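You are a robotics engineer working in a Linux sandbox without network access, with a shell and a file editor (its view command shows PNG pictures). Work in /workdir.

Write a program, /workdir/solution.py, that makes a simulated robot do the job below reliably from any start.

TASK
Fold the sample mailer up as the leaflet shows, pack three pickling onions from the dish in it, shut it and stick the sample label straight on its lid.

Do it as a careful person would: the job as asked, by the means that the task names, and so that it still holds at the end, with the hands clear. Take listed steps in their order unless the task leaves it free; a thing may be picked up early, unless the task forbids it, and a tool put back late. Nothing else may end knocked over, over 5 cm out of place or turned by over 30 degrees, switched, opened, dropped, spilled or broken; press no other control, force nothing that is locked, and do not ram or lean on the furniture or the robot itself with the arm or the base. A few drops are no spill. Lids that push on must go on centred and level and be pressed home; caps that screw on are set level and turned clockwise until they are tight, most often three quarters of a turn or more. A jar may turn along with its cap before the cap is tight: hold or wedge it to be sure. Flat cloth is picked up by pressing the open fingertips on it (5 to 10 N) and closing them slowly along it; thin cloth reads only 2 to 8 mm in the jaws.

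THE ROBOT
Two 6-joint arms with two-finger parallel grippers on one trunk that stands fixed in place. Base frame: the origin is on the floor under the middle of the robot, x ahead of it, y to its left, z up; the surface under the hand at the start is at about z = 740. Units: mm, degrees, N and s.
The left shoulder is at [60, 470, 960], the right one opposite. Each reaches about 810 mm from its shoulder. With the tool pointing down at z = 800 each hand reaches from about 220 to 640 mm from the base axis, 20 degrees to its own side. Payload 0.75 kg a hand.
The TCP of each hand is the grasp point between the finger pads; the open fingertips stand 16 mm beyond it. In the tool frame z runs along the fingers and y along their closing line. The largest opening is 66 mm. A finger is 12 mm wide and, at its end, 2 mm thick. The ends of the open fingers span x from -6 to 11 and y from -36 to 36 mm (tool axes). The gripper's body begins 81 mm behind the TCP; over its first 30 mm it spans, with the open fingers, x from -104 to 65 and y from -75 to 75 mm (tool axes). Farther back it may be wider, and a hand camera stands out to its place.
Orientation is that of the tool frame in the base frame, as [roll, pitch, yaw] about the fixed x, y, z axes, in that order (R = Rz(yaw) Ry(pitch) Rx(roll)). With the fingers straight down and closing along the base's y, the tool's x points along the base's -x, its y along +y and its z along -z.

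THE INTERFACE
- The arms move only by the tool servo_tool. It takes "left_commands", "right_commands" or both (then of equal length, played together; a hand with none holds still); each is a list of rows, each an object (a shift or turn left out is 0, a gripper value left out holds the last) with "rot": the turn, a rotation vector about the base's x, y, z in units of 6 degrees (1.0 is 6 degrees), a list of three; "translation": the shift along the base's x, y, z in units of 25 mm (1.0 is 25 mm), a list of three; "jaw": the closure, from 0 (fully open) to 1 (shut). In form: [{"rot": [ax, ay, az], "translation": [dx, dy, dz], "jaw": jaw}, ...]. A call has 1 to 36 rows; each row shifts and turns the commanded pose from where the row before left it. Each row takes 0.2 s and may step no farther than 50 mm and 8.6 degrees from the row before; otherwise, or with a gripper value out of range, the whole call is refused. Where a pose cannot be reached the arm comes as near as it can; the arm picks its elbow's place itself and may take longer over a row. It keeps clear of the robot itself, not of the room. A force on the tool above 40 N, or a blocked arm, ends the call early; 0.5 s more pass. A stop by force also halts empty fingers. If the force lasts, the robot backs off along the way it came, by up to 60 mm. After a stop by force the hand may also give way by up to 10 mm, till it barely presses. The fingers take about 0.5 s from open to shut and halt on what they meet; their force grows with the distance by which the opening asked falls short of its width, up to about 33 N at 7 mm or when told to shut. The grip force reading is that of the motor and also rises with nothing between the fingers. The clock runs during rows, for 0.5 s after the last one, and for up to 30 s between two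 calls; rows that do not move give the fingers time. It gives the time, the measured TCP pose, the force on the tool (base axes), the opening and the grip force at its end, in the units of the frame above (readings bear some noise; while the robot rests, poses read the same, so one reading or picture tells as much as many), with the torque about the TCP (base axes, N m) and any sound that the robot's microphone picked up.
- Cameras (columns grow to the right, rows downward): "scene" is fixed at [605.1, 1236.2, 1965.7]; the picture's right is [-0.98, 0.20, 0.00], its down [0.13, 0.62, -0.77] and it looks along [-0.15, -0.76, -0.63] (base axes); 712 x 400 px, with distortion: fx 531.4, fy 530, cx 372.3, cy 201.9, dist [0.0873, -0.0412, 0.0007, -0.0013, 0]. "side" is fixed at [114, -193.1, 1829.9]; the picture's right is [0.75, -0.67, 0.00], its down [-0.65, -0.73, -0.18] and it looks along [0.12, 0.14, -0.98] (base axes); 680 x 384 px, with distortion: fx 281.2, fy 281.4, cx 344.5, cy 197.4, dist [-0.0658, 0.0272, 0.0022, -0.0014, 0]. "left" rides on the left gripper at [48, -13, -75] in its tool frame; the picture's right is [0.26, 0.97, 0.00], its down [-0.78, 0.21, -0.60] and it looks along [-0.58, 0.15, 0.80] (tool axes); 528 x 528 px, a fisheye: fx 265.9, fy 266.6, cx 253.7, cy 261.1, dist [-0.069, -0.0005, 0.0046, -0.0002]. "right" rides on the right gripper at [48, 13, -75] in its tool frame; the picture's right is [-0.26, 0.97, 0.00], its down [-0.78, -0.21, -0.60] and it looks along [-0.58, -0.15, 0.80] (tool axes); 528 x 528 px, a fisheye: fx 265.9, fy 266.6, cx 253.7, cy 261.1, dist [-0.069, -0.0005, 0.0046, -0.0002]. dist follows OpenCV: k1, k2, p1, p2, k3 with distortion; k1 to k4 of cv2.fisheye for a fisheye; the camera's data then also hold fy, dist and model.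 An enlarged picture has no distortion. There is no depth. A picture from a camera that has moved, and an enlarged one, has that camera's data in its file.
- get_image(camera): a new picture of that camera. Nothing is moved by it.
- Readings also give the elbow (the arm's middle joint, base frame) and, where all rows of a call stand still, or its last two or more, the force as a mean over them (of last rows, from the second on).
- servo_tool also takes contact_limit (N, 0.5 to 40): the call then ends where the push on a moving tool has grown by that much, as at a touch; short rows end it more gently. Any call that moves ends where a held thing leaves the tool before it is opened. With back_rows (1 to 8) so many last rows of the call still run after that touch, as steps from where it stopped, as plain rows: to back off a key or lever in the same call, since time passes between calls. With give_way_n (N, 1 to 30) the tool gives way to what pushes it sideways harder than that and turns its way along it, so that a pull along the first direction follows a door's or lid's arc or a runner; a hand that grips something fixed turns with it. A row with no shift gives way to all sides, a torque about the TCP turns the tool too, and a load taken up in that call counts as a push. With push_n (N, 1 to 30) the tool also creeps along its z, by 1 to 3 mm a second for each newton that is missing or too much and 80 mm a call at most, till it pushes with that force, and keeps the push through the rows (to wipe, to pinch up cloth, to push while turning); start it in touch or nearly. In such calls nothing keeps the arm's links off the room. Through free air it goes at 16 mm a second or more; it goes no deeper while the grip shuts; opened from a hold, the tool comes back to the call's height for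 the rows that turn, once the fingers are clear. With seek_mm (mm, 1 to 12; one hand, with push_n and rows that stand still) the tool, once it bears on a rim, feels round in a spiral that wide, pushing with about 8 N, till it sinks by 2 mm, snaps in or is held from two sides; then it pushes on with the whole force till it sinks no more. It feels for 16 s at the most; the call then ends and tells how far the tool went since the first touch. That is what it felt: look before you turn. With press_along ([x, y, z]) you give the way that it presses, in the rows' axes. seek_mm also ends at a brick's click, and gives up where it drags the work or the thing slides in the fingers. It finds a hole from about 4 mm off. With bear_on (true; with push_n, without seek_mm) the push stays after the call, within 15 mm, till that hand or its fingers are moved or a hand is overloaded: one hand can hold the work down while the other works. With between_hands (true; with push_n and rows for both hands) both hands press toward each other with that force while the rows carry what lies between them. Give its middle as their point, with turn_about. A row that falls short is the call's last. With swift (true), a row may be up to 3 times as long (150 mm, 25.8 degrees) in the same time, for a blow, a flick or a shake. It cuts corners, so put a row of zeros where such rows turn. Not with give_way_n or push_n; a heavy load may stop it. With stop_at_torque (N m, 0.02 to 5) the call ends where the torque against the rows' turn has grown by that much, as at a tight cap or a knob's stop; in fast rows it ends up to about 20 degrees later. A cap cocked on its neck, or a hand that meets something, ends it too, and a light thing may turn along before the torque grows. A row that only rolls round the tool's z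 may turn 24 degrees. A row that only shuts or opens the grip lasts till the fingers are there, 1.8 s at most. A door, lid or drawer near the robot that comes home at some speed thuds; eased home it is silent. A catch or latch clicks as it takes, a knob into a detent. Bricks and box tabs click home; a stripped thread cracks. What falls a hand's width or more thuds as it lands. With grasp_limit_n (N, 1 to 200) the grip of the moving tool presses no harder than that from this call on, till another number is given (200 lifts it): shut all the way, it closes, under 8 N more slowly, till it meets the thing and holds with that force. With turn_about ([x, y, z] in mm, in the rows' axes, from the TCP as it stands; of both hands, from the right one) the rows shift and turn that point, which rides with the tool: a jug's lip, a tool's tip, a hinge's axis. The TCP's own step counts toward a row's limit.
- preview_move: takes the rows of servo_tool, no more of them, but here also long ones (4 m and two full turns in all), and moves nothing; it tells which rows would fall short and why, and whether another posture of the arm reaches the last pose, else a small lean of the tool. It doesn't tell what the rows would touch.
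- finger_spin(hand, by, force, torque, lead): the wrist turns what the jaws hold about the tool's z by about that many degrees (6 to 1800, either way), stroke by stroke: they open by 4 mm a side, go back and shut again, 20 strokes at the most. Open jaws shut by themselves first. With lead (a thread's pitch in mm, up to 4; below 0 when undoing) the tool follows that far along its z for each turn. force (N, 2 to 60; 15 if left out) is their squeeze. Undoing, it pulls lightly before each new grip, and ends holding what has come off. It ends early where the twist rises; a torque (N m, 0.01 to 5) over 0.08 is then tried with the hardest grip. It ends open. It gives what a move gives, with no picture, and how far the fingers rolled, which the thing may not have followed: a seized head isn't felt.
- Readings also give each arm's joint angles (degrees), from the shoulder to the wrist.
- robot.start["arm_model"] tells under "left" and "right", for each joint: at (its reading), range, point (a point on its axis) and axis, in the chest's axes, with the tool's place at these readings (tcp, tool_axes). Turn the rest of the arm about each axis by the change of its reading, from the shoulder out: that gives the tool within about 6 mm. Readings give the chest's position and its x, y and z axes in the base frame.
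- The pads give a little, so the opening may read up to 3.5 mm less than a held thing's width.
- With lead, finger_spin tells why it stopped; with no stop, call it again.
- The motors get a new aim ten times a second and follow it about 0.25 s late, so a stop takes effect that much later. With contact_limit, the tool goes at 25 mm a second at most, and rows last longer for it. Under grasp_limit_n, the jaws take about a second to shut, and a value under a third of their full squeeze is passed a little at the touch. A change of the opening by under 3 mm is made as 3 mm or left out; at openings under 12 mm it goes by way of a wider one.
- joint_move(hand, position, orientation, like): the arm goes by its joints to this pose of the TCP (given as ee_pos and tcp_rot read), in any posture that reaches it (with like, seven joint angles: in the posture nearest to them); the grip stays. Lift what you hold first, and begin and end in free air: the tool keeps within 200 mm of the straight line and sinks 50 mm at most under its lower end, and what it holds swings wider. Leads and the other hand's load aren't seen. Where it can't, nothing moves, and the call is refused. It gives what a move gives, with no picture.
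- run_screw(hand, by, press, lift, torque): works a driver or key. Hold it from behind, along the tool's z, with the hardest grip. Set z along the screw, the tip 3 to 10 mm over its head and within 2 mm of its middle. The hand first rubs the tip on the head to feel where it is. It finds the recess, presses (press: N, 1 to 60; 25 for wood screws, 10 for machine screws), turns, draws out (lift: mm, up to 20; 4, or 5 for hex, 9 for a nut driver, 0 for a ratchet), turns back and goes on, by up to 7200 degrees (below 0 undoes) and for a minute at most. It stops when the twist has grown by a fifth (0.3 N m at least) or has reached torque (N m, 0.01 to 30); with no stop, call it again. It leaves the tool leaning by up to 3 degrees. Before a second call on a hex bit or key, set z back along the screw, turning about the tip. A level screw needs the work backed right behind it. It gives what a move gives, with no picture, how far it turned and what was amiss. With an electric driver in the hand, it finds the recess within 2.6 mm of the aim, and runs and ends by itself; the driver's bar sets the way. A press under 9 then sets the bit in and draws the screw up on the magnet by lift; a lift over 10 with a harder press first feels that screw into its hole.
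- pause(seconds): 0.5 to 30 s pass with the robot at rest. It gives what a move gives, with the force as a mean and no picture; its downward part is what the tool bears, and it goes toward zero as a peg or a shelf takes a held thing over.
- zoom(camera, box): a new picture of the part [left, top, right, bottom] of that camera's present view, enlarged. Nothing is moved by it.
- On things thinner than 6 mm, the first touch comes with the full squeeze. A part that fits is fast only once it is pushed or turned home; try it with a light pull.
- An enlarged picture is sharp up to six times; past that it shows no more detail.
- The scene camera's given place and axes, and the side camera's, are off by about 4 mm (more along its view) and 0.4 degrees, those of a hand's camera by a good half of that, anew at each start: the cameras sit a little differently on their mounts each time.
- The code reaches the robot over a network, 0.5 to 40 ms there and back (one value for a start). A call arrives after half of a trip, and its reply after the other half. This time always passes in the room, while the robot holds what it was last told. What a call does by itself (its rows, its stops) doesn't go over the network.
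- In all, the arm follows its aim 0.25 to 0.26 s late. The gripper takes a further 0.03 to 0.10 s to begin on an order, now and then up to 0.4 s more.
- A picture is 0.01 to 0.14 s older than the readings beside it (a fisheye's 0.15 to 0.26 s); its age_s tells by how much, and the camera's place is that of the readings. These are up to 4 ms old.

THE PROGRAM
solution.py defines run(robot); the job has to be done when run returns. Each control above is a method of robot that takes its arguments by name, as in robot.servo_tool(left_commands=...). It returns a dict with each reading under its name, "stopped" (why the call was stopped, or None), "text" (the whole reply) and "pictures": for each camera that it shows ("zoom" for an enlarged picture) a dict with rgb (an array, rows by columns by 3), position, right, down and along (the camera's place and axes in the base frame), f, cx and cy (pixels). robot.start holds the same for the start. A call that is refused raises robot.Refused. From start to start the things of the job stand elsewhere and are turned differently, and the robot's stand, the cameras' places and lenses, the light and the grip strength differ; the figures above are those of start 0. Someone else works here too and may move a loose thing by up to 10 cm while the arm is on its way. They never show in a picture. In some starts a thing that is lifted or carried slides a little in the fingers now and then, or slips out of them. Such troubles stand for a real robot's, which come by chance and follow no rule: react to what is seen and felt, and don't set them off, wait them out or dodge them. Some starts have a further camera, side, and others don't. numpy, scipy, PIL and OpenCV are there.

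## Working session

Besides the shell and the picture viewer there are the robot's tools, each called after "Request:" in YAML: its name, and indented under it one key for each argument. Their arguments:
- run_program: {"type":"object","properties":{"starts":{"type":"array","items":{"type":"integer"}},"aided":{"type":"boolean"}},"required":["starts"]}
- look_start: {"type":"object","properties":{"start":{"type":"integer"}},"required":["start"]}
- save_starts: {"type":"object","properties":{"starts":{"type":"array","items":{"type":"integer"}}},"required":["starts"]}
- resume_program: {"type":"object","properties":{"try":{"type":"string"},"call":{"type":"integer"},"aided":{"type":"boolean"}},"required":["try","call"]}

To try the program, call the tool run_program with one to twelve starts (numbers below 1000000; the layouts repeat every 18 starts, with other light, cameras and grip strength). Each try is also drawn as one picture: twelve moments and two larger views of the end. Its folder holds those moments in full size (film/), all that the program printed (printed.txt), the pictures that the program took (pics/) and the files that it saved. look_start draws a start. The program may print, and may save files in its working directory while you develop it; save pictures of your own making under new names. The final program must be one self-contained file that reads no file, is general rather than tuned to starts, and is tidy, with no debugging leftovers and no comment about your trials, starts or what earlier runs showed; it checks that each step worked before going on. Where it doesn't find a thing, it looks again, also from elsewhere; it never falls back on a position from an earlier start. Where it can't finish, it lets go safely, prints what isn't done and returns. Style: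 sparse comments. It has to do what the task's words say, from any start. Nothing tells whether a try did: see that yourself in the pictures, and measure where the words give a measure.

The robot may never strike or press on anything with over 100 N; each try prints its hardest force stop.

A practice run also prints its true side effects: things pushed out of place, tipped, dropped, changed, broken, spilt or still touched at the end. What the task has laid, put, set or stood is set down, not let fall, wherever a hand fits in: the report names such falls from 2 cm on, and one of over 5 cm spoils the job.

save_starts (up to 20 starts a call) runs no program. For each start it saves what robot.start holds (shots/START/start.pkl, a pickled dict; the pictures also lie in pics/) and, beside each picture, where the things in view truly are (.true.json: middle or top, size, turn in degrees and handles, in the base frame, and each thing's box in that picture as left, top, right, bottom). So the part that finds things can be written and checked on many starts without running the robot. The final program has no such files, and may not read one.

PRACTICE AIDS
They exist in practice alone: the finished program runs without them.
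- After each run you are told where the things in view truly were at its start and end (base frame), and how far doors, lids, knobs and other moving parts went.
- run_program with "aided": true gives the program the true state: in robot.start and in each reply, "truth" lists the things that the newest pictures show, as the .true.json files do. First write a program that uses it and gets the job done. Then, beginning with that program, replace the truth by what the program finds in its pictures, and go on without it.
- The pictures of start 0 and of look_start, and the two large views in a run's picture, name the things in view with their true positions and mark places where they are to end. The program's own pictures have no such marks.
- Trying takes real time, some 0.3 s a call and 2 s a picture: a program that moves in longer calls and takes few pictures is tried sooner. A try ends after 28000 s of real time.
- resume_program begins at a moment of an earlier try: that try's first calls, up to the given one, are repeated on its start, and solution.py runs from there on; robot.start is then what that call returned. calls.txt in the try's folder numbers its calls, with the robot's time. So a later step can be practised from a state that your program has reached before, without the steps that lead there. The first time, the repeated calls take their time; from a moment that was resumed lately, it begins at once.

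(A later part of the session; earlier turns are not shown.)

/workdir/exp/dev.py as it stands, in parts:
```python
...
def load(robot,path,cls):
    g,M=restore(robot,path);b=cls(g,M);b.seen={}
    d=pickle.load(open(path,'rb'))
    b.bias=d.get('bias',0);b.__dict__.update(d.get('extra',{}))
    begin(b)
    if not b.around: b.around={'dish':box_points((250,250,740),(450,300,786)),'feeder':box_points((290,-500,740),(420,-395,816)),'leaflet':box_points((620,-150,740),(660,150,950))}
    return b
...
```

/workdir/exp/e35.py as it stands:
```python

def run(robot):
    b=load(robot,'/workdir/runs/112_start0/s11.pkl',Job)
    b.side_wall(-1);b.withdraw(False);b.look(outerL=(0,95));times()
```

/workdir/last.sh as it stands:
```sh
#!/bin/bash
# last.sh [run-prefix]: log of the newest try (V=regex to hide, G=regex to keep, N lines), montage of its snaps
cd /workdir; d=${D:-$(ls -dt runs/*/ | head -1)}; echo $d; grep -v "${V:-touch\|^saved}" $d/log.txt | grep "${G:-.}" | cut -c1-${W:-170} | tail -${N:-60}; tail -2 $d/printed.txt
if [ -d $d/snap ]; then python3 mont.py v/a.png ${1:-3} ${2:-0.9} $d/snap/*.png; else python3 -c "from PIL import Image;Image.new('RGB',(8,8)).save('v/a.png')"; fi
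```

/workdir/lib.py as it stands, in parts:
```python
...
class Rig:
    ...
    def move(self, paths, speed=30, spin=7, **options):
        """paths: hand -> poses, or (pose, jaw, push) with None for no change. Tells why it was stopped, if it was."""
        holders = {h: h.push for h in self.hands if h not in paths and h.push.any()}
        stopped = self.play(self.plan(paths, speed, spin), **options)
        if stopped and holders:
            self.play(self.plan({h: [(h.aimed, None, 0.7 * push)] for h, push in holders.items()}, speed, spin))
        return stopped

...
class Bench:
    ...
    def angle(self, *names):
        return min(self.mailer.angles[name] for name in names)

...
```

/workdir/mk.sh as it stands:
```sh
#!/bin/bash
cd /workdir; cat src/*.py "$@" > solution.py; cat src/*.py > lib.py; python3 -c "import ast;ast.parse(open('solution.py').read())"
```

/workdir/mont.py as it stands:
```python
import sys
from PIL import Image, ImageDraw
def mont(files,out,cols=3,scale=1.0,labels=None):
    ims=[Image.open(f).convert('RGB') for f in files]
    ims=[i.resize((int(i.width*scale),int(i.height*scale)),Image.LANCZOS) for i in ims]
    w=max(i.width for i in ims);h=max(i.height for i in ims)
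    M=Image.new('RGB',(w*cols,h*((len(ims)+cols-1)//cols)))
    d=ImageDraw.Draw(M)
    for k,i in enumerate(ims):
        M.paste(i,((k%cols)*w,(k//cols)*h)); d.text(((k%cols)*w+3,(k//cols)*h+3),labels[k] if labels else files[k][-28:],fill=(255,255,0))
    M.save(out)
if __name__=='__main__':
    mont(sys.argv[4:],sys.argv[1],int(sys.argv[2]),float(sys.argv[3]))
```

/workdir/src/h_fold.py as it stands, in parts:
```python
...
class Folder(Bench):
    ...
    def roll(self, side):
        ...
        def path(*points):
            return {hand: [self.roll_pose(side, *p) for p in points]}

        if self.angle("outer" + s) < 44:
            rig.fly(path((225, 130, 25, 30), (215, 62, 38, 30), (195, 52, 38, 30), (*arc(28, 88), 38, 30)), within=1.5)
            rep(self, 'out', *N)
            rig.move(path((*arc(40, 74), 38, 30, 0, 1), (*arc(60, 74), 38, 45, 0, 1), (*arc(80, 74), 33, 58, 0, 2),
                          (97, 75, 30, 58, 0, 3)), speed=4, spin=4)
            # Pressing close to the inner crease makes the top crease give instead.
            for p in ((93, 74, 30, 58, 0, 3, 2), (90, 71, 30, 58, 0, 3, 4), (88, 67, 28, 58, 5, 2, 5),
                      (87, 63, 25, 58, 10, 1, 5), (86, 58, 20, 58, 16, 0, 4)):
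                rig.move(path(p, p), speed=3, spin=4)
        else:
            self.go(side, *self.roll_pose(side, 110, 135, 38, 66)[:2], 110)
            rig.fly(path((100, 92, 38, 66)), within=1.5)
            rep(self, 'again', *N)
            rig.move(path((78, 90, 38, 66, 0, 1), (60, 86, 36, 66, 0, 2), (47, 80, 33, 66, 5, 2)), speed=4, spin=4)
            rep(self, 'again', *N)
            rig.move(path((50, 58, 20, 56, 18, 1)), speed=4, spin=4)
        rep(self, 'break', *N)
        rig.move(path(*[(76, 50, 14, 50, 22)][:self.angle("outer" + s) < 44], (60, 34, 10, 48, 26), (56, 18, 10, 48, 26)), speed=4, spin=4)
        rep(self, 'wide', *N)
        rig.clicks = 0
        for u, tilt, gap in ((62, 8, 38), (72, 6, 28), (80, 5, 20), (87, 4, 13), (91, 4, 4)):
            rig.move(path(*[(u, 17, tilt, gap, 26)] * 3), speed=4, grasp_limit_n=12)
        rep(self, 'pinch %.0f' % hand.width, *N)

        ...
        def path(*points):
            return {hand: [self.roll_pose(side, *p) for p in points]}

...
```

```bash
cd /workdir && cat src/e_arm.py src/c_model.py
```

```text
JOINTS = (0, 1, 3, 4, 5, 6)
STIFFNESS = vec(1.3, 4.0, 4.5, 0.7, 2.6, 0.15)  # N m a degree


class FixedCamera:
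    """A room camera's error of place and aim."""

    def __init__(self):
        self.errors, self.white = np.zeros(6), None
        self.spread = np.diag(np.repeat([5.0, 0.4], 3) ** 2)

    def state(self):
        return None

    def camera(self, given, state):
        T = shifted(given, self.errors)
        return T, T[:3, 3], np.eye(6)


class Hand:
    """One arm: its readings, its last command, and the model of where it truly is."""

    def __init__(self, name, start):
        self.name, self.side = name, 1 if name == "left" else -1
        model = start["arm_model"][name]
        chest = vec(*start["chest position"])
        self.at = np.array(model["at"])[list(JOINTS)]
        self.range = np.array(model["range"])[list(JOINTS)]
        self.points = np.array(model["point"])[list(JOINTS)] + chest
        self.axes = np.array([unit(model["axis"][j]) for j in JOINTS])
        axes = Rotation.from_matrix(np.array(model["tool_axes"]).T).as_matrix()
        self.home = pose(axes, model["tcp"] + chest)
        self.update(start)
        self.jaw = 0.0
        # A joint rests short of its command: by its play in the way it last went, and by its sag.
        self.lag = vec(0.18, 0.7, 0.4, 0.16, 0.18, 0.12, 0.66, 0.53, 0.38, 0.38, 0.2, 0.7, 0.4)
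        self.lag_spread = np.diag(np.r_[np.zeros(6), 0.03 + 0.12 * self.lag] ** 2)
        self.restart()
        # Joint offsets, then the shift and turn of the camera on its mount.
        self.errors, self.white = np.zeros(12), None
        self.spread = np.diag(vec(0.6, 0.8, 0.8, 2.5, 2.5, 3.5, 2.5, 2.5, 2.5, 0.25, 0.25, 0.25) ** 2)
        self.local = np.zeros(6)

    def update(self, reply):
        n = self.name
        R = Rotation.from_euler("xyz", reply[n + "_tcp_rot"], degrees=True).as_matrix()
        self.read = pose(R, reply[n + "_ee_pos"])
        self.q = np.array(reply[n + "_joint angles"], float)[list(JOINTS)]
        self.force = vec(*reply[n + "_ft_force"])
        self.width = reply[n + "_gripper_width"]

    def restart(self):
        """At the start and after a stop, the command is the one that keeps the arm where it is."""
        self.goal, self.bend, self.lean, self.push = self.q.copy(), np.zeros(6), np.zeros(6), np.zeros(3)
        self.command = self.chain(self.q + self.lag_terms(self.q) @ self.lag)[0]
        self.lag_spread[:6, :6] += np.diag([2, 2, 3, 0.8, 0.5, 0.2]) ** 2

    def step(self, q, jaw, push):
        """The servo row that brings the arm to these joint angles, pushing with that force."""
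        bend = self.deflection(q, push)
        self.lean = np.clip(self.lean + (q + bend - self.goal - self.bend) / 0.15, -1, 1)
        self.goal, self.bend, self.jaw, self.push = q, bend, jaw, push
        d = difference(self.chain(q + bend + self.lag_terms(q) @ self.lag)[0], self.command)
        d /= max(1, np.linalg.norm(d[:3]) / 49, np.linalg.norm(d[3:]) / 8.5)
        self.command = shifted(self.command, d)
        return {"translation": (d[:3] / 25).tolist(), "rot": (d[3:] / 6).tolist(), "jaw": float(jaw)}

    def lag_terms(self, q):
        T, axes, points = self.chain(q)
        weight = T[:3, 3] - 120 * T[:3, 2]
        levers = ((1, (weight - points[1]) / 400), (2, (weight - points[2]) / 300),
                  (1, (points[2] - points[1]) / 300), (3, T[:3, 2]), (4, T[:3, 2]))
        A = np.hstack([np.diag(self.lean), np.zeros((6, 7))])
        for k, (j, lever) in enumerate(levers):
            A[j, 6 + k] = axes[j] @ np.cross(lever, Z)
        for j in (1, 2):
            A[j, 10 + j] = self.lean[j] * (abs(A[j, 5 + j]) - 1)
        return A

    def learn_lag(self, drift):
        """Refines the lag, and where the command really lies, from a hand at rest in free air."""
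        J, P = self.jacobian(self.q)[1], self.lag_spread
        P[:3, :3] += np.eye(3) * drift ** 2
        H = np.hstack([-np.eye(6), J @ self.lag_terms(self.q)])
        H[3:, 3:6] = -self.read[:3, :3]
        noise = J @ np.diag((0.25 + self.lag[:6] * (1 - np.abs(self.lean))) ** 2) @ J.T + 0.01 * np.eye(6)
        gain = P @ H.T @ np.linalg.inv(H @ P @ H.T + noise)
        step = gain @ (difference(self.command, self.read) - H[:, 6:] @ self.lag)
        self.lag_spread = P - gain @ H @ P
        self.lag = self.lag + step[6:]
        self.command = shifted(self.command, np.r_[step[:3], self.read[:3, :3] @ step[3:6]])

    def chain(self, q):
        """Tool pose, and each joint's axis and point, at these joint angles."""
        T, axes, points = np.eye(4), [], []
        turns = Rotation.from_rotvec(self.axes * np.radians(q - self.at)[:, None]).as_matrix()
        for R, a, p in zip(turns, self.axes, self.points):
            axes.append(T[:3, :3] @ a)
            points.append(apply(T, p))
            T = T @ pose(R, p - R @ p)
        return T @ self.home, np.array(axes), np.array(points)

    def jacobian(self, q):
        T, axes, points = self.chain(q)
        return T, np.vstack([np.radians(np.cross(axes, T[:3, 3] - points)).T, axes.T])

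    def state(self):
        return self.q.copy(), self.read.copy()

    def corrected(self, q, read):
        return self.chain(q + self.errors[:6])[0] @ inv(self.chain(q)[0]) @ read

    def camera(self, given, state):
        """True camera pose, the TCP, and how both change with each calibration error."""
        tool = self.corrected(*state)
        T = tool @ shifted(np.eye(4), self.errors[6:]) @ inv(state[1]) @ given
        J = self.jacobian(state[0] + self.errors[:6])[1]
        return T, tool[:3, 3], np.hstack([J, np.kron(np.eye(2), tool[:3, :3])])

    @property
    def T(self):
        """Where the tool truly is."""
        return shifted(self.corrected(self.q, self.read), self.local)

    @property
    def aimed(self):
        """Where the tool is meant to be."""
        return shifted(self.chain(self.goal + self.errors[:6])[0], self.local)

    def deflection(self, q, force):
        return np.degrees(self.jacobian(q)[1][:3].T @ force) / 1000 / STIFFNESS

    def solve(self, target, q, offset=0.0):
        """Joint angles near q that give this pose, and by how much they miss it."""
        scale = vec(1, 1, 1, 3, 3, 3)
        for _ in range(30):
            T, J = self.jacobian(q)
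            e = difference(target, T) * scale
            if np.abs(e).max() < 0.05:
                break
            J = J * scale[:, None]
            step = np.linalg.solve(J.T @ J + 0.01 * np.eye(6), J.T @ e)
            q = np.clip(q + step / max(1, np.abs(step).max() / 15), *(self.range.T + [[3], [-3]] + offset))
        return q, np.abs(e).max()

    def posture(self, target):
        """Joint angles for a pose, with the elbow up and the wrist bent down."""
        for roll in (0, 110, -110):
            q, miss = self.solve(shifted(target, -self.local), vec(40, 20, 80, 0, 70, roll), self.errors[:6])
            if miss < 1.5 and q[4] > 0:
                return q - self.errors[:6]
        raise OutOfReach(f"the {self.name} hand can't reach {np.round(target[:3, 3])}")

    def rows_between(self, a, b):
        poses = [self.chain(q)[0] for q in np.linspace(a, b, 7)]
        d = np.array([difference(A, B) for A, B in zip(poses, poses[1:])]) * 6
        return int(max(*np.linalg.norm(d[:, :3], axis=1) / 32, *np.linalg.norm(d[:, 3:], axis=1) / 7.5)) + 1

    def route(self, end, jaw, things):
        """Postures by way of which the gripper gets to `end` well clear of these points."""
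        def room(q):
            return clearance(self.chain(q + self.errors[:6])[0], min(jaw, self.jaw), things)

        nodes = [self.goal, end]
        stops = [self.posture(pose(aim(-Z, -X), vec(1, self.side, 1) * at))[:3]
                 for at in ((330, 260, 900), (290, 150, 900), (330, 330, 980), (300, 60, 960), (420, 300, 900))]
        for q in nodes[:2]:
            T = self.chain(q)[0]
            aside = [self.solve(shifted(T, d), q) for d in (45 * Z, 100 * Z, -60 * T[:3, 2], 70 * self.side * Y)]
            nodes += [p for p, miss in aside if miss < 1.5] + [np.r_[stop, q[3:]] for stop in stops]
        need = [min(25, room(q) - 2) for q in nodes[:2]] + [25] * len(nodes)
        cost = np.array([[3 + np.abs((a - b) * (1, 1, 1, 0.5, 0.5, 0.5)).max() for b in nodes] for a in nodes])
        checked = set()
        while True:
            towards, path = dijkstra(cost, indices=1, return_predecessors=True)[1], [0]
            while path[-1] != 1:
                path.append(towards[path[-1]])
            legs = {(min(leg), max(leg)) for leg in zip(path, path[1:])} - checked
            if not legs:
                return [nodes[k] for k in path[1:]]
            for i, j in legs:
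                least = min(room(q) for q in np.linspace(nodes[i], nodes[j], 2 * self.rows_between(nodes[i], nodes[j]) + 1))
                cost[i, j] = cost[j, i] = cost[i, j] + 3 * max(0, min(need[i], need[j]) - least) ** 2 + 1e4 * (least <= 0)
            checked |= legs


def hull(jaw):
    """The gripper as boxes in its tool frame: rail, camera, motor, wrist and three parts of the fingers."""
    half = 33 * (1 - jaw)
    return np.array([[(-25, -77, -112), (25, 77, -82)], [(40, -25, -100), (65, 25, -75)],
                     [(-104, -27, -150), (-30, 27, -105)], [(-35, -35, -235), (35, 35, -112)],
                     [(-27, -half - 38, -82), (31, half + 38, -45)], [(-20, -half - 25, -45), (24, half + 25, -15)],
                     [(-12, -half - 13, -15), (16, half + 13, 16)]], float)


def box_points(low, high, step=22):
    axes = [np.linspace(a, b, int((b - a) / step) + 2) for a, b in zip(low, high)]
    grid = np.stack(np.meshgrid(*axes), -1).reshape(-1, 3)
    return grid[np.any((grid == low) | (grid == high), 1)]


def clearance(T, jaw, points):
    """How near a gripper at this pose comes to the points or the table."""
    boxes = hull(jaw)
    q = apply(inv(T), points[np.linalg.norm(points - apply(T, -100 * Z), axis=1) < 200])[:, None]
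    gaps = np.linalg.norm(np.maximum(np.maximum(boxes[:, 0] - q, q - boxes[:, 1]), 0), axis=2)
    return min(gaps.min(initial=50), T[2, 3] + (boxes * T[2, :3]).min(1).sum(1).min() - TABLE)


def difference(A, B):
    return np.r_[A[:3, 3] - B[:3, 3], rotvec(A[:3, :3] @ B[:3, :3].T)]


def shifted(T, d):
    d = np.asarray(d, float)
    R = T[:3, :3] if len(d) == 3 else from_rotvec(d[3:]) @ T[:3, :3]
    return pose(R, T[:3, 3] + d[:3])


def between(A, B, t):
    return shifted(A, difference(B, A) * t)


CARD = 3.0


def blank_panels():
    """Panels of the flat blank: parent, a point on the crease, the way out, outline."""
    def both(half):
        return half + [(-u, v) for u, v in half[::-1]]

    notch = [(10 * cos(a), -121.4 + 10 * sin(a)) for a in (0, 30, 60, 89)]
    panels = {
        "base": (None, (0, 0), (0, 1), both([(98.3, -56.5), (98.3, 56.5)])),
        "front": ("base", (0, -56.5), (0, -1), both(notch[::-1] + [(95, -121.4), (95, -56.5)])),
        "back": ("base", (0, 56.5), (0, 1), both([(95, 56.5), (95, 121.4)])),
        "lid": ("back", (0, 121.4), (0, 1), both([(87.3, 121.4), (87.3, 231.2)])),
        "tuck": ("lid", (0, 231.2), (0, 1), both(
            [(82.3, 231.2), (82.3, 268), (80.3, 277), (76, 283), (70, 287.5), (62, 289.3)])),
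    }
    ear = [(95, 58.8), (143.5, 58.8), (147, 62), (147, 103), (123.5, 117.6), (95, 119)]
    wing = [(87.3, 123), (101.7, 126.7), (113.3, 133.7), (123.3, 143), (135, 156.3),
            (142.5, 170), (142.5, 203.5), (87.3, 223.3)]
    for s, side in ((1, "R"), (-1, "L")):
        for name, parent, u, outline in (
                ("outer", "base", 98.3, [(98.3, -57.7), (163.2, -57.7), (163.2, 57.7), (98.3, 57.7)]),
                ("top", "outer" + side, 163.2, [(163.2, -54), (170.1, -53.6), (170.1, 53.6), (163.2, 54)]),
                ("inner", "top" + side, 170.1, [(170.1, -53.6), (234.3, -50.7), (234.3, 50.7), (170.1, 53.6)]),
                ("backear", "back", 95, ear),
                ("frontear", "front", 95, [(a, -b) for a, b in ear[::-1]]),
                ("wing", "lid", 87.3, wing)):
            panels[name + side] = (parent, (s * u, 0), (s, 0), [(s * a, b) for a, b in outline[::s]])
    return panels


PANELS = blank_panels()
CREASES = list(PANELS)[1:]


def hinge(at, out, angle):
    c, s, d, p = cos(angle), sin(angle), vec(*out, 0), vec(*at, 0)
    R = np.eye(3) + (c - 1) * (np.outer(d, d) + np.outer(Z, Z)) + s * (np.outer(Z, d) - np.outer(d, Z))
    return pose(R, p - R @ p)


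def panel_frames(angles):
    """Where each panel lies in the mailer's frame (u right, v back, w up). "tilt" lifts all before the back wall."""
    tilt = angles.get("tilt", 0)
    frames = {"base": pose(p=(0, 0, CARD / 2)) @ hinge((0, 56.5), (0, -1), tilt)}
    for name in CREASES:
        parent, at, out, _ = PANELS[name]
        frames[name] = frames[parent] @ hinge(at, out, angles.get(name, 0) + tilt * (name == "back"))
    return frames


def in_outline(name, q, margin=0.0):
    mask = OUTLINE_DEPTH[name]
    i = np.clip(np.rint(q[..., 1] + 130).astype(int), 0, mask.shape[0] - 1)
    j = np.clip(np.rint(q[..., 0] + 245).astype(int), 0, mask.shape[1] - 1)
    return mask[i, j] > margin


def outline_depth(outline):
    mask = np.zeros((430, 490), np.uint8)
    cv2.fillPoly(mask, [np.rint((np.array(outline) + (245, 130)) * 16).astype(np.int32)], 1, shift=4)
    return (ndimage.distance_transform_edt(mask) - ndimage.distance_transform_edt(1 - mask)).astype(np.float32)


OUTLINE_DEPTH = {name: outline_depth(p[3]) for name, p in PANELS.items()}


def edge_points(step=5.0):
    """Points along the panels' borders: panel, place, outward normal, and the panel beyond, if any."""
    rows = []
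    for k, (name, (parent, _, _, outline)) in enumerate(PANELS.items()):
        outline = np.array(outline, float)
        joined = [n for n, p in PANELS.items() if p[0] == name or n == parent]
        for a, b in zip(outline, np.roll(outline, -1, 0)):
            length = np.linalg.norm(b - a)
            if length < 4.5:
                continue
            n = vec(b[1] - a[1], a[0] - b[0]) / length
            count = max(1, int(length / step))
            for t in (np.arange(count) + 0.5) / count:
                p = a + t * (b - a)
                beyond = [list(PANELS).index(m) for m in joined if in_outline(m, p + 2 * n)]
                rows.append((k, *p, 0, *n, 0, beyond[0] if beyond else -1))
    rows = np.array(rows)
    return rows[:, 0].astype(int), rows[:, 1:4], rows[:, 4:7], rows[:, 7].astype(int)


EDGE_PANEL, EDGE_AT, EDGE_OUT, EDGE_BEYOND = edge_points()
```

```bash
cd /workdir && python3 - <<'E'
import re
s=open('src/h_fold.py').read()
s=s.replace("""(87, 63, 25, 58, 10, 1, 5), (86, 58, 20, 58, 16, 0, 4)):
                rig.move(path(p, p), speed=3, spin=4)
""","""(87, 63, 25, 58, 10, 1, 5), (86, 58, 20, 58, 16, 0, 4)):
                rig.move(path(p, p), speed=3, spin=4)
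            rig.move(path((76, 50, 14, 50, 22)), speed=4, spin=4)
""")
s=s.replace("""path(*[(76, 50, 14, 50, 22)][:self.angle("outer" + s) < 44], (60, 34""","""path((60, 34""")
open('src/h_fold.py','w').write(s)
E
./mk.sh exp/dev.py exp/e35.py
```

```text
(no output)
```

Request:
resume_program:
  try: "112_start0"
  call: 529
  aided: true

```text
start 0: the program ran to its end; ended at 817 s after 93 calls; force stops 0; side effects: none; picture: runs/114_start0/film.png
truly, at the start (base frame, mm): sample mailer middle [288.0, 25.0, 741.0], turned -59.0 degrees; pickling onion middle [442.0, 295.0, 763.0], turned -97.0 degrees; sample mailer inside top [292.0, 27.0, 743.0], turned -59.0 degrees; pickling onion middle [291.0, 313.0, 764.0], turned -97.0 degrees; pickling onion middle [366.0, 299.0, 765.0], turned -97.0 degrees; sample label middle [315.0, -438.0, 815.0], turned -63.0 degrees; sample mailer right outer wall middle [356.0, -88.0, 741.0], turned to -0.0 degrees (shut 90.0, open 0.0); sample mailer right wall top middle [374.0, -118.0, 741.0], turned to 0.0 degrees (shut 90.0, open 0.0); sample mailer right front ear middle [275.0, -124.0, 741.0], turned to -0.0 degrees (shut 90.0, open 0.0); sample mailer right inner wall middle [392.0, -149.0, 741.0], turned to 0.0 degrees (shut 90.0, open 0.0); sample mailer right back ear middle [425.0, -33.0, 741.0], turned to 0.0 degrees (shut 90.0, open 0.0); dish middle [366.0, 304.0, 749.0], turned -97.0 degrees; sample mailer front wall middle [212.0, -21.0, 741.0], turned to 0.0 degrees (shut 90.0, open 0.0); sample mailer back wall middle [365.0, 71.0, 741.0], turned to -0.0 degrees (shut 90.0, open 0.0); sample mailer right lid wing middle [497.0, 20.0, 741.0], turned to 0.0 degrees (shut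 90.0, open 0.0); sample mailer left lid wing middle [382.0, 211.0, 741.0], turned to 0.0 degrees (shut 90.0, open 0.0)
truly, at the end (base frame, mm): sample mailer middle [384.0, -28.0, 741.0], turned -91.0 degrees; pickling onion middle [442.0, 295.0, 763.0], turned -97.0 degrees; sample mailer inside top [388.0, -28.0, 743.0], turned -91.0 degrees; pickling onion middle [291.0, 313.0, 764.0], turned -97.0 degrees; pickling onion middle [366.0, 299.0, 765.0], turned -97.0 degrees; sample label middle [315.0, -438.0, 815.0], turned -63.0 degrees; sample mailer left wall top middle [386.0, 111.0, 795.0], turned to 38.9 degrees (shut 90.0, open 0.0); sample mailer right inner wall middle [381.0, -230.0, 742.0], turned to -0.2 degrees (shut 90.0, open 0.0); dish middle [366.0, 304.0, 749.0], turned -97.0 degrees; sample mailer left inner wall middle [386.0, 82.0, 810.0], turned to 68.6 degrees (shut 90.0, open 0.0); sample mailer right wall top middle [381.0, -195.0, 742.0], turned to 0.3 degrees (shut 90.0, open 0.0); sample mailer right lid wing middle [452.0, -141.0, 861.0], turned to -0.4 degrees (shut 90.0, open 0.0); sample mailer left lid wing middle [456.0, 82.0, 861.0], turned to -1.1 degrees (shut 90.0, open 0.0); label feeder middle [349.0, -420.0, 777.0], turned -63.0 degrees; sample mailer left outer wall middle [386.0, 91.0, 767.0], turned to 50.5 degrees (shut 90.0, open 0.0); sample mailer right outer wall middle [382.0, -159.0, 742.0], turned to 0.3 degrees (shut 90.0, open 0.0)
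truly, parts that move: sample mailer right outer wall turns from 90 (shut) to 0 (open) degrees: -0 at the start, -0 to 0.6 on the way, 0.3 at the end; sample mailer right wall top turns from 90 (shut) to 0 (open) degrees: 0 at the start, 0 to 0.4 on the way, 0.3 at the end; sample mailer right front ear turns from 90 (shut) to 0 (open) degrees: -0 at the start, -0 to 91.5 on the way, 91.4 at the end; sample mailer right inner wall turns from 90 (shut) to 0 (open) degrees: 0 at the start, -0.2 to 0 on the way, -0.2 at the end; sample mailer right back ear turns from 90 (shut) to 0 (open) degrees: 0 at the start, 0 to 79.8 on the way, 79.7 at the end; sample mailer front wall turns from 90 (shut) to 0 (open) degrees: 0 at the start, 0 to 82.2 on the way, 80.5 at the end; sample mailer back wall turns from 90 (shut) to 0 (open) degrees: -0 at the start, -0 to 88.5 on the way, 83.1 at the end; sample mailer right lid wing turns from 90 (shut) to 0 (open) degrees: 0 at the start, -0.5 to 0 on the way, -0.4 at the end
```

```bash
cd /workdir; N=70 W=200 ./last.sh 3 0.9
```

```text
runs/114_start0/
bring sideL [380.  -42.5 -90. ] [ 8.  27.5  4. ]
look1 confirm [378 -26 -90] err [-6.1 -0.7 -0.1] sup 388
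    edge err [-4.9  2.4 -0.1] w 66.0 g 0.4 [384, -25, 741, -90, 0] 
    seat err [-2.2  1.3 -0.1] w 59.8 g 3.5 [384, -25, 741, -90, 0] 
    top 50 True err [-7.6  2.3 -2.3] w 50.8 g 3.3 [384, -26, 741, -90, 0] innerL=14 topL=14
    top err [-1.7  1.6 -0.8] w 26.5 g 0.7 [384, -26, 741, -90, 0] innerL=75 topL=10
look2 loosen [378 -26 -90] err [-5.5  0.3 -0.4] sup 325 topL=1/4~5 innerL=35/34~5
swept o0 t12 i63 at [384, -26, -90] 
look3 loosen [379 -26 -91] err [-5.3  0.2 -0.7] sup 251 outerL=17/nan~3 innerL=43/34~4
out o27 t5 i35 f80 b85 at [384, -26, -90] 
break o87 t64 i71 f81 b83 at [384, -26, -90] 
wide o88 t68 i76 f81 b83 at [384, -26, -90] hands 21
STOP stopped in row 3 (left hand): the held thing left the tool; the comman
STOP stopped in row 3 (left hand): the held thing left the tool; the comman
pinch 9 o90 t65 i115 f82 b83 at [384, -26, -91] hands 25
== 12 click
hard 8 [-5.5  7.5 10.9] o90 t66 i114 f82 b83 at [384, -26, -91] hands 24
rock 8 [-7.7 13.4 19.6] o90 t66 i114 f82 b83 at [384, -26, -91] hands 16
rock 9 [-7.8 13.2 19.3] o90 t67 i113 f82 b83 at [385, -26, -91] l:cam-front 11 hands 7
rock 11 [-10.4  18.4  17.9] o90 t68 i112 f82 b83 at [385, -26, -91] l:cam-front 8 hands -0
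rock 16 [-12.5  21.5  18.7] o90 t69 i111 f82 b83 at [385, -26, -91] l:cam-front 4 hands 5
eased 16 o90 t62 i111 f82 b83 at [385, -26, -91] hands 23
hard 8 [-7.3 10.3  9.6] o90 t64 i115 f82 b83 at [385, -26, -91] hands 24
rock 8 [-7.5 13.5 22.8] o90 t66 i114 f82 b83 at [385, -26, -91] hands 16
rock 9 [-9.  13.6 22.8] o90 t67 i113 f82 b83 at [385, -26, -91] l:cam-front 11 hands 8
rock 11 [-8.7 17.6 21.7] o90 t68 i112 f82 b83 at [385, -26, -91] l:cam-front 8 hands -0
rock 16 [-11.5  22.3  23.3] o90 t69 i111 f82 b83 at [385, -27, -91] l:cam-front 4 hands 6
eased 17 o90 t60 i112 f82 b83 at [385, -26, -91] hands 23
hard 8 [-6.1 10.5 11. ] o90 t64 i116 f82 b83 at [385, -26, -91] hands 24
rock 8 [-10.2  15.2  27.1] o90 t65 i115 f82 b83 at [385, -26, -91] hands 16
rock 9 [-7.4 13.4 26.8] o90 t66 i114 f82 b83 at [385, -27, -91] l:cam-front 11 hands 8
rock 11 [-10.7  19.6  25.6] o90 t67 i113 f82 b83 at [385, -27, -91] l:cam-front 8 hands -0
rock 15 [-12.1  20.7  25.9] o90 t68 i112 f82 b83 at [385, -27, -91] l:cam-front 5 hands 5
eased 16 o90 t61 i112 f82 b83 at [385, -27, -91] hands 23
hard 8 [-6.7 10.  12.9] o90 t64 i116 f82 b83 at [386, -27, -91] hands 24
rock 8 [-9.6 13.7 26.3] o90 t66 i114 f82 b83 at [386, -27, -91] hands 16
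rock 9 [-9.3 13.5 26.2] o90 t67 i113 f82 b83 at [386, -27, -91] l:cam-front 12 hands 8
rock 11 [-11.7  21.6  26.6] o90 t68 i112 f82 b83 at [386, -27, -91] l:cam-front 8 hands -0
rock 16 [-12.1  22.5  26.3] o90 t69 i111 f82 b83 at [386, -27, -91] l:cam-front 5 hands 4
eased 16 o90 t61 i112 f82 b83 at [386, -27, -91] hands 23
off o51 t39 i69 f80 b83 at [386, -27, -91] 
look4 run [379 -27 -91] err [-4.8  0.7 -0.2] sup 361 outerL=49/50~1 topL=82/39 innerL=98/69
TIMES 203 cpu 6 {'servo_tool': (75, 183), 'zoom': (8, 5), 'get_image': (8, 7), 'pause': (1, 3)}
```

```bash
cd /workdir && grep -l HEARD runs/*/log.txt | tr '\n' ' '; echo; for r in 081 104; do for d in runs/${r}_*; do echo $d; grep -v "touch\|^saved\|^look\|^    " $d/log.txt | cut -c1-130 | tail -48; done; done
```

```text
runs/082_start7/log.txt runs/083_start7/log.txt runs/084_start7/log.txt runs/086_start7/log.txt runs/103_start7/log.txt runs/104_start7/log.txt 
runs/081_start7
loose w 48 g 0.5 err [ 1.3 -2.   0.4][] outerL=88 topL=84 innerL=60 front=89 back=nan at [423, -64, 741, -83, 0] r:rail-wingR 1
38 w 38 g 0.4 err [-0.7 -3.6 -4. ][] outerL=88 topL=85 innerL=70 front=89 back=nan at [422, -64, 742, -82, 0] r:rail-wingR 0
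28 w 26 g 1.2 err [ 0.8 -3.3 -2.3][] outerL=89 topL=89 innerL=75 front=89 back=86 at [423, -65, 743, -83, 1] r:rail-wingR 1
20 w 21 g 4.5 err [ 1.5 -2.2 -0.8][] outerL=89 topL=79 innerL=90 front=89 back=86 at [423, -64, 744, -83, 1] r:rail-wingR 1
STOP stopped in row 4 (left hand): the held thing left the tool; the comman
13 w 13 g 0.0 err [-0.1 -0.7 -0.2][] outerL=90 topL=69 innerL=109 front=89 back=86 at [424, -65, 743, -83, 1] r:rail-wingR 3
4 w 8 g 23.4 err [-0.2 -1.1 -0.2][] outerL=90 topL=71 innerL=109 front=89 back=86 at [424, -65, 743, -83, 1] r:rail-wingR 3
down w 8 g 23.7 err [-0.1 -1.1  1.3][] outerL=90 topL=72 innerL=108 front=88 back=86 at [424, -65, 741, -83, 0] r:rail-wingR 2
   ears {'left back': (33.0, 89.6), 'right front': (33.0, 63.9), 'right back': (33.0, 60.1)}
open w 22 g 0.0 err [-0.8 -2.8 -3.9][] outerL=90 topL=75 innerL=104 front=88 back=88 at [424, -65, 742, -83, 0] r:rail-wingR 3
open w 50 g 0.0 err [-0.5 -1.5 -1.6][] outerL=90 topL=75 innerL=104 front=88 back=88 at [424, -65, 742, -83, 0] r:rail-wingR 3
runs/104_start7
HEARD click, click
swept outerR=73 topR=17 innerR=30 at [402, 57, 743, -89, 1] 
out outerR=32 topR=10 innerR=20 front=90 back=88 at [402, 57, 741, -89, 0] 
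up outerR=90 topR=10 innerR=20 front=90 back=88 at [402, 58, 743, -89, 1] 
break outerR=90 topR=16 innerR=20 front=90 back=88 at [402, 58, 741, -89, 0] 
break outerR=90 topR=19 innerR=20 front=90 back=88 at [402, 58, 741, -89, 0] 
break outerR=90 topR=21 innerR=20 front=90 back=88 at [402, 58, 741, -89, 0] 
break outerR=90 topR=26 innerR=20 front=90 back=88 at [403, 59, 741, -89, 0] 
break outerR=90 topR=31 innerR=20 front=90 back=88 at [403, 59, 741, -88, 0] 
wide outerR=89 topR=98 innerR=48 front=90 back=88 at [403, 59, 741, -88, 0] hands 36
pinch 38 outerR=89 topR=98 innerR=53 front=90 back=88 at [403, 59, 741, -88, 0] hands 34
pinch 28 outerR=89 topR=98 innerR=63 front=90 back=88 at [404, 60, 741, -88, 0] hands 34
pinch 23 outerR=89 topR=88 innerR=77 front=90 back=88 at [403, 59, 742, -88, 1] hands 31
pinch 16 outerR=89 topR=74 innerR=98 front=90 back=88 at [403, 59, 741, -88, 0] hands 32
pinch 8 outerR=90 topR=72 innerR=108 front=90 back=88 at [404, 60, 741, -88, 0] hands 33
down 8 [-10.2 -15.2  19.8] outerR=90 topR=72 innerR=108 front=90 back=88 at [404, 60, 741, -88, 0] hands 33
down 8 [-3.5 -3.7 26.1] outerR=90 topR=78 innerR=103 front=90 back=88 at [404, 60, 741, -88, 0] hands 33
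HEARD click, click
down 8 [ -6.7 -11.4  35. ] outerR=90 topR=81 innerR=100 front=90 back=88 at [404, 60, 741, -88, 0] hands 33
open outerR=90 topR=81 innerR=98 front=90 back=88 at [404, 60, 741, -88, 0] hands 39
off outerR=90 topR=81 innerR=98 front=90 back=88 at [404, 60, 741, -88, 0] 
end outerL=90 topL=81 innerL=99 outerR=90 topR=81 innerR=98 front=90 back=88 at [404, 58, 741, -89, 0] 
```

```bash
cd /workdir && for r in 082 083 084 086 103 104; do for d in runs/${r}_*; do echo $d; grep -v "touch\|^saved\|^look\|^    " $d/log.txt | cut -c1-120 | grep -m1 -B7 -A2 HEARD; done; done; ls runs/104_start7 runs/104_start7/snap runs/084_start7/snap runs/082_start7/snap
```

```text
runs/082_start7
open w 32 g 0.0 err [-0.3 -0.8 -1.9] outerL=90 topL=75 innerL=104 front=88 back=nan at [424, -65, 742, -83, 0] r:rail-wi
Roff w 32 g 0.0 err [ 0.1 -0.8 -0.4] outerL=90 topL=76 innerL=103 front=88 back=nan at [424, -66, 741, -84, 0] 
over w 29 g 0.1 err [ 0.1 -0.1 -0.7] outerL=90 topL=76 innerL=103 front=88 back=nan at [424, -66, 741, -84, 0] 
HEARD heard: click, click ['stopped', 'text', 'time', 'heard', 'truth', 'pictures']
8 w 30 g 0.9 err [ 0.3  0.9 -0.2] outerL=90 topL=80 innerL=99 front=88 back=nan at [425, -67, 742, -84, 0] 
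18 w 30 g 0.8 err [-0.9  1.2 -1.7] outerL=90 topL=95 innerL=86 front=88 back=nan at [425, -67, 744, -84, 2] 
runs/083_start7
HEARD heard: click, click ['stopped', 'text', 'time', 'heard', 'truth', 'pictures']
seat topL=95 innerL=86 front=88 back=88 at [421, -61, 742, -83, 0] 
[405.  55. -90.]
runs/084_start7
HEARD heard: click, click ['stopped', 'text', 'time', 'heard', 'truth', 'pictures']
seat topL=92 innerL=88 front=88 back=87 at [422, -61, 741, -83, 0] 
HEARD stops so far: 1, the hardest at 40 N ['stopped', 'text', 'time', 'stops so far', 'stopped in row 2 (left hand)', '
runs/086_start7
HEARD click, click
seat topL=93 innerL=86 front=88 back=87 at [422, -61, 741, -83, 0] 
held topL=93 at [402, 56, 741, -90, 0] 
runs/103_start7
wide outerL=88 topL=89 innerL=56 front=90 back=84 at [385, -42, 741, -90, 0] hands 2
pinch 38 outerL=89 topL=90 innerL=63 front=90 back=84 at [385, -42, 741, -90, 0] hands 3
STOP stopped in row 3 (left hand): the held thing left the tool; the comman
pinch 26 outerL=89 topL=93 innerL=70 front=90 back=85 at [385, -42, 741, -90, 0] hands 8
pinch 22 outerL=89 topL=83 innerL=84 front=90 back=85 at [385, -42, 741, -90, 0] hands 10
pinch 14 outerL=90 topL=71 innerL=104 front=90 back=85 at [385, -42, 741, -90, 0] hands 14
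pinch 8 outerL=90 topL=69 innerL=111 front=90 back=85 at [385, -42, 741, -90, 0] hands 16
HEARD click, click
swept outerR=74 topR=16 innerR=31 at [400, 59, 742, -89, 0] 
out outerR=33 topR=9 innerR=20 front=90 back=88 at [400, 60, 741, -89, 0] 
runs/104_start7
HEARD click, click
swept outerR=73 topR=17 innerR=30 at [402, 57, 743, -89, 1] 
out outerR=32 topR=10 innerR=20 front=90 back=88 at [402, 57, 741, -89, 0] 
runs/082_start7/snap:
001_p_scene.png

runs/084_start7/snap:
001_swept_scene.png
002_swept_scene.png
003_swept_scene.png
004_swept_scene.png
005_swept_scene.png
006_swept_scene.png
007_swept_scene.png

runs/104_start7:
calls.txt
film
film.png
log.txt
looks
pics
printed.txt
s9.pkl
snap
solution.py

runs/104_start7/snap:
001_open_scene.png
002_off_scene.png
003_end_scene.png
004_end_side.png
```

```bash
cd /workdir && for d in runs/112_start*; do echo $d; grep -v "touch\|^saved\|^look\|^    " $d/log.txt | cut -c1-120 | grep -m1 -B2 -A14 "^break"; done; python3 - <<'E'
import json
for t in json.load(open('/workdir/shots/0/pics/000_side.true.json')) if 0 else []: print(t)
E
ls shots/0 shots/0/pics
```

```text
runs/112_start0
out outerL=27 topL=6 innerL=34 front=80 back=85 at [384, -26, 741, -90, 0] 
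up outerL=90 topL=7 innerL=35 front=80 back=83 at [384, -26, 741, -90, 0] 
break outerL=91 topL=12 innerL=45 front=80 back=83 at [384, -26, 741, -90, 0] 
break outerL=92 topL=20 innerL=58 front=80 back=83 at [384, -26, 741, -90, 0] 
break outerL=93 topL=33 innerL=59 front=80 back=83 at [384, -26, 741, -90, 0] 
break outerL=91 topL=48 innerL=62 front=80 back=83 at [384, -26, 741, -90, 0] 
break outerL=87 topL=66 innerL=62 front=80 back=83 at [384, -26, 741, -90, 0] 
wide outerL=88 topL=70 innerL=73 front=80 back=83 at [384, -26, 741, -90, 0] hands 19
pinch 37 outerL=89 topL=69 innerL=84 front=80 back=83 at [384, -26, 741, -91, 0] hands 20
pinch 27 outerL=89 topL=68 innerL=94 front=81 back=83 at [384, -27, 741, -91, 0] hands 19
pinch 19 outerL=89 topL=67 innerL=103 front=81 back=83 at [384, -27, 741, -91, 0] hands 16
STOP stopped in row 3 (left hand): the held thing left the tool; the comman
pinch 12 outerL=90 topL=67 innerL=111 front=81 back=83 at [384, -27, 741, -91, 0] hands 16
pinch 8 outerL=90 topL=66 innerL=113 front=82 back=83 at [384, -27, 741, -91, 0] hands 17
down 8 [-8.7 13.2 21.2] outerL=90 topL=67 innerL=113 front=82 back=83 at [384, -27, 741, -91, 0] hands 17
down 8 [-6.1  8.6 26.7] outerL=90 topL=67 innerL=113 front=82 back=83 at [385, -27, 741, -91, 0] hands 17
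down 8 [-6.1 11.8 28.3] outerL=90 topL=68 innerL=112 front=82 back=83 at [385, -27, 741, -91, 0] hands 17
runs/112_start14
out outerL=33 topL=22 innerL=6 front=81 back=84 at [381, 14, 741, -91, 0] 
up outerL=90 topL=23 innerL=6 front=81 back=84 at [381, 14, 741, -91, 0] 
break outerL=90 topL=36 innerL=6 front=81 back=84 at [381, 14, 741, -91, 0] 
break outerL=92 topL=48 innerL=7 front=81 back=84 at [381, 14, 741, -91, 0] 
break outerL=92 topL=64 innerL=7 front=81 back=84 at [381, 14, 741, -91, 0] 
break outerL=92 topL=77 innerL=9 front=81 back=84 at [381, 14, 741, -91, 0] 
break outerL=92 topL=78 innerL=13 front=81 back=84 at [381, 14, 741, -91, 0] 
wide outerL=88 topL=74 innerL=72 front=81 back=83 at [381, 14, 741, -91, 0] hands 19
pinch 37 outerL=89 topL=73 innerL=81 front=81 back=83 at [381, 14, 741, -91, 0] l:cam-front 12 hands 18
STOP stopped in row 3 (left hand): the held thing left the tool; the comman
pinch 27 outerL=89 topL=72 innerL=90 front=81 back=83 at [382, 14, 741, -91, 0] hands 17
pinch 19 outerL=89 topL=72 innerL=98 front=81 back=83 at [382, 14, 741, -91, 0] hands 15
STOP stopped in row 3 (left hand): the held thing left the tool; the comman
pinch 14 outerL=90 topL=68 innerL=108 front=82 back=83 at [382, 14, 741, -91, 0] hands 14
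pinch 8 outerL=90 topL=68 innerL=112 front=82 back=83 at [382, 14, 741, -91, 0] hands 15
down 8 [-6.8  6.5 19.1] outerL=90 topL=68 innerL=112 front=82 back=83 at [382, 14, 741, -91, 0] hands 14
down 9 [-1.6  1.8 21.2] outerL=90 topL=69 innerL=111 front=82 back=83 at [382, 14, 741, -91, 0] hands 14
runs/112_start7
out outerL=32 topL=23 innerL=6 front=81 back=86 at [379, -51, 741, -90, 0] 
up outerL=89 topL=25 innerL=7 front=81 back=84 at [378, -51, 741, -90, 0] 
break outerL=90 topL=34 innerL=7 front=81 back=84 at [378, -51, 741, -90, 0] 
break outerL=91 topL=51 innerL=9 front=81 back=83 at [378, -51, 741, -90, 0] 
break outerL=92 topL=57 innerL=9 front=81 back=83 at [378, -51, 741, -90, 0] 
break outerL=92 topL=79 innerL=11 front=81 back=83 at [378, -51, 741, -90, 0] 
break outerL=92 topL=79 innerL=15 front=81 back=83 at [378, -51, 741, -90, 0] 
wide outerL=89 topL=80 innerL=67 front=82 back=83 at [378, -52, 741, -90, 0] hands 20
pinch 37 outerL=89 topL=80 innerL=73 front=82 back=83 at [378, -52, 741, -90, 0] hands 18
pinch 29 outerL=89 topL=78 innerL=83 front=82 back=83 at [379, -52, 741, -90, 0] hands 17
pinch 19 outerL=89 topL=78 innerL=92 front=82 back=83 at [379, -52, 741, -90, 0] hands 15
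STOP stopped in row 3 (left hand): the held thing left the tool; the comman
pinch 13 outerL=90 topL=70 innerL=106 front=82 back=83 at [378, -52, 741, -90, 0] hands 12
pinch 8 outerL=90 topL=70 innerL=111 front=82 back=83 at [378, -52, 741, -90, 0] hands 14
down 8 [-9.1 14.6 19.6] outerL=90 topL=69 innerL=111 front=82 back=83 at [378, -53, 741, -90, 0] hands 13
down 8 [-7.4 11.7 26.2] outerL=90 topL=70 innerL=110 front=82 back=83 at [378, -53, 741, -90, 0] hands 12
down 8 [-7.8 11.7 28.3] outerL=90 topL=72 innerL=108 front=82 back=83 at [378, -53, 741, -91, 0] hands 13
shots/0:
pics
start.pkl

shots/0/pics:
000_left.json
000_left.png
000_left.true.json
000_right.json
000_right.png
000_right.true.json
000_scene.json
000_scene.png
000_scene.true.json
000_side.json
000_side.png
000_side.true.json
```

```bash
cd /workdir && cat env.py; grep -l "seat" exp/*.py; grep -n -B12 -A8 "'seat'" $(grep -l "'seat'" exp/e2*.py | head -1) | cut -c1-200 | head -50
```

```text
"""kinematic dry run of the stages from scratch: python3 env.py stage x,y,yaw ... (LIM=n prints clearances)"""
import sys,os,pickle,traceback,numpy as np,clr
import solution as S
from solution import *
START=pickle.load(open('/workdir/shots/7/start.pkl','rb'))
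class Rob:
    start=START
    def get_image(self,**k): return {'truth':[]}
PTS=[];NOTE={};B=[];LAST={};LIM=float(os.environ.get('LIM',-99));ENV=os.environ.get('ENV')
SYNC=dict(wingR=12,innerL=30,innerR=30,tilt=17)
def play(self,rows,**o):
    b=B[0];n=len(next(iter(rows.values())));M=b.mailer;worst={}
    def note(k,d): worst[k]=min(worst.get(k,999),d)
    for h,p in rows.items():
        Q=np.array([h.goal]+[r[0] for r in p])
        NOTE['q6']=min(NOTE.get('q6',99),np.abs(Q[:,4]).min())
    if LIM>-99: C=clr.cloud([M.angles]);C=(apply(M.T,C[0]),C[1])
    for k in sorted(set(list(range(0,n,2))+[n-1])):
        for h,p in rows.items(): h.goal,h.jaw,h.push=p[k];h.q=h.goal.copy();h.read=h.chain(h.q)[0];h.width=66*(1-h.jaw)
        for h in self.hands:
            A=apply(h.T,clr.body(h.width)[3]);c=h.name[0]+':'
            note(c+'platform',np.maximum(A[:,0]-178,np.maximum(A[:,2]-850,805-A[:,2])).min());NOTE['plat']=min(NOTE.get('plat',99),worst[c+'platform'])
            if ENV: PTS.append(apply(inv(M.T),A[A[:,2]<TABLE+90]))
            if LIM>-99:
                d,part,i=clr.dist(h.T,h.width,C[0],0,4)
                if part: note(c+part+'-'+C[1][i],d-1.5)
                note(c+'table',apply(h.T,clr.body(h.width)[4])[:,2].min()-743)
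        if LIM>-99: note('hands',clr.dist(self.left.T,self.left.width,A[::2])[0]-15)
    bad=[f'{k} {d:.0f}' for k,d in worst.items() if d<min(LIM,LAST.get(k,99)-2)];LAST.clear();LAST.update(worst)
    if bad:
        st=[f for f in traceback.extract_stack() if f.filename.endswith('solution.py')]
        print('  !','>'.join(f.name for f in st[1:] if f.name not in('fly','move','swing','travel')),', '.join(bad))
def look(b,**k):
    b.mailer.angles.update({n:v for n,v in SYNC.items() if n in k and b.mailer.angles[n]<v});return 0
S.Bench.look=look;S.Rig.play=play;S.Rig.wait=lambda *a:None;S.Hand.learn_lag=lambda *a:None;S.Bench.bring=lambda *a:None
S.Bench.lane=lambda b,s:(b.mailer.place,0);S.Rig.shot=lambda *a:None;S.Packer.onions=lambda *a:([],[]);S.fit_label=lambda s,p,*a,**k:(p,1)
S.Bench.touch=lambda self,goals,force,gap=6:(self.rig.move({h:[(T,None,-force*Z)] for h,T in goals.items()}),[0]*len(goals))[1]
for n in('log','snap','rep','where','keep','label_state'): setattr(S,n,lambda *a,**k:None)
def bench(place,angles):
    g=Rig(Rob());b=Job(g,Mailer(*place,angles));B[:]=[b]
    for s in(1,-1):
        h=b.hand(s);h.goal=h.q=h.posture(b.tool(s,vec(250,-25,130),Z));h.read=h.chain(h.q)[0]
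    PTS.clear();NOTE.clear();LAST.clear();return b
W=dict(back=85,front=85,wingR=12);E_=dict(W,frontearL=84,frontearR=84,backearL=84,backearR=84)
SL=dict(E_,outerL=90,topL=81,innerL=99);TR=dict(SL,outerR=90,topR=81,innerR=99);FL=dict(TR,wingL=90,wingR=90,tuck=80);SH=dict(FL,lid=90,back=90,tuck=90)
def s_put(b):
    Hand.width=property(lambda s:40,lambda s,v:0)
    try:
        for p in((-42,14),(42,14),(0,-8)): b.put(-1,*p)
    finally: del Hand.width
def s_lay(b): b.lay_label();b.park(1,-1,height=120);b.label_on_lid();b.smooth_label(17,0)
STAGES=dict(back=(Job.raise_back,{}),front=(Job.raise_front,dict(back=62,wingR=12)),front2=(Job.raise_front,dict(back=62,wingR=12,front=78)),square=(Job.square_back,dict(W,back=58)),
 earsL=(lambda b:b.ears(-1),W),earsR=(lambda b:b.ears(1),dict(W,frontearL=84,backearL=84)),walls=(Job.square_walls,dict(E_,front=74,back=74)),sideL=(lambda b:b.side_wall(-1),E_),sideR=(lambda b:b.side_wall(1),SL),
 put=(s_put,TR),lid=(Job.fold_flaps,TR),shut=(Job.lower_lid,FL),lay=(s_lay,SH))
def trial(name,place):
    f,a=STAGES[name];b=bench(place,a)
    try: f(b);b.withdraw(False)
    except Failed as e:
        tb=[t.name for t in traceback.extract_tb(sys.exc_info()[2])][1:];tb=[t for t in tb if t!='<lambda>']
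        return 'X'+tb[1][:9]+('L' if 'left' in str(e) else 'R')
    return '%d/%d'%(NOTE['plat'],NOTE['q6'])
def envelope():
    P=np.vstack(PTS)
    for s in(-1,1):
        for hgt in(22,50,79):
            Q=P[(P[:,2]<hgt)&(s*P[:,0]>215)]
            if len(Q): print('   ',s,hgt,' '.join(f'{v}:{(s*Q[(Q[:,1]>=v)&(Q[:,1]<v+50),0]).max():.0f}' for v in range(-200,300,50) if ((Q[:,1]>=v)&(Q[:,1]<v+50)).any()))
LANE=dict(front2='front',square='front',walls='earsR',put='box',lid='box',shut='box',lay='box')
if __name__=='__main__':
    for name in [a for a in sys.argv[2:]] or STAGES:
        x,(lo,hi),_,_=ROOM[LANE.get(name,name)]
        if sys.argv[1]=='mid':
            print(name,trial(name,(x,(lo+hi)/2,-90)));ENV and envelope()
        else: print(f'{name:7}',' '.join(f'{trial(name,(x+dx,y,-90+a)):11}' for y in(lo-5,hi+5) for dx in(-10,10) for a in(-4,4)),flush=True)
exp/e23.py
exp/h_fold_v1.py
1-
2-def run(robot):
3-    b=load(robot,'/workdir/runs/082_start7/s11.pkl',Folder);g=b.rig;L,R=g.hands;sync(b);b.fresh=1
4:    b.park(1);b.seat(-1);sync(b);rep(b,'seat','topL','innerL','front','back')
5-    b.carry(-1,vec(405,55,-90));sync(b);rep(b,'held','topL');keep(b,'s12')
6-    b.loosen(1);keep(b,'s13')
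7-    if b.seen['outerR']<15: return
8-    b.roll(1);keep(b,'s14')
9-    b.let_go(-1);b.park(-1);sync(b)
10:    b.seat(1);sync(b);rep(b,'seat','topR','innerR','front','back',pic=(0,0,40))
11-    b.park(1);sync(b);keep(b,'s15')
```

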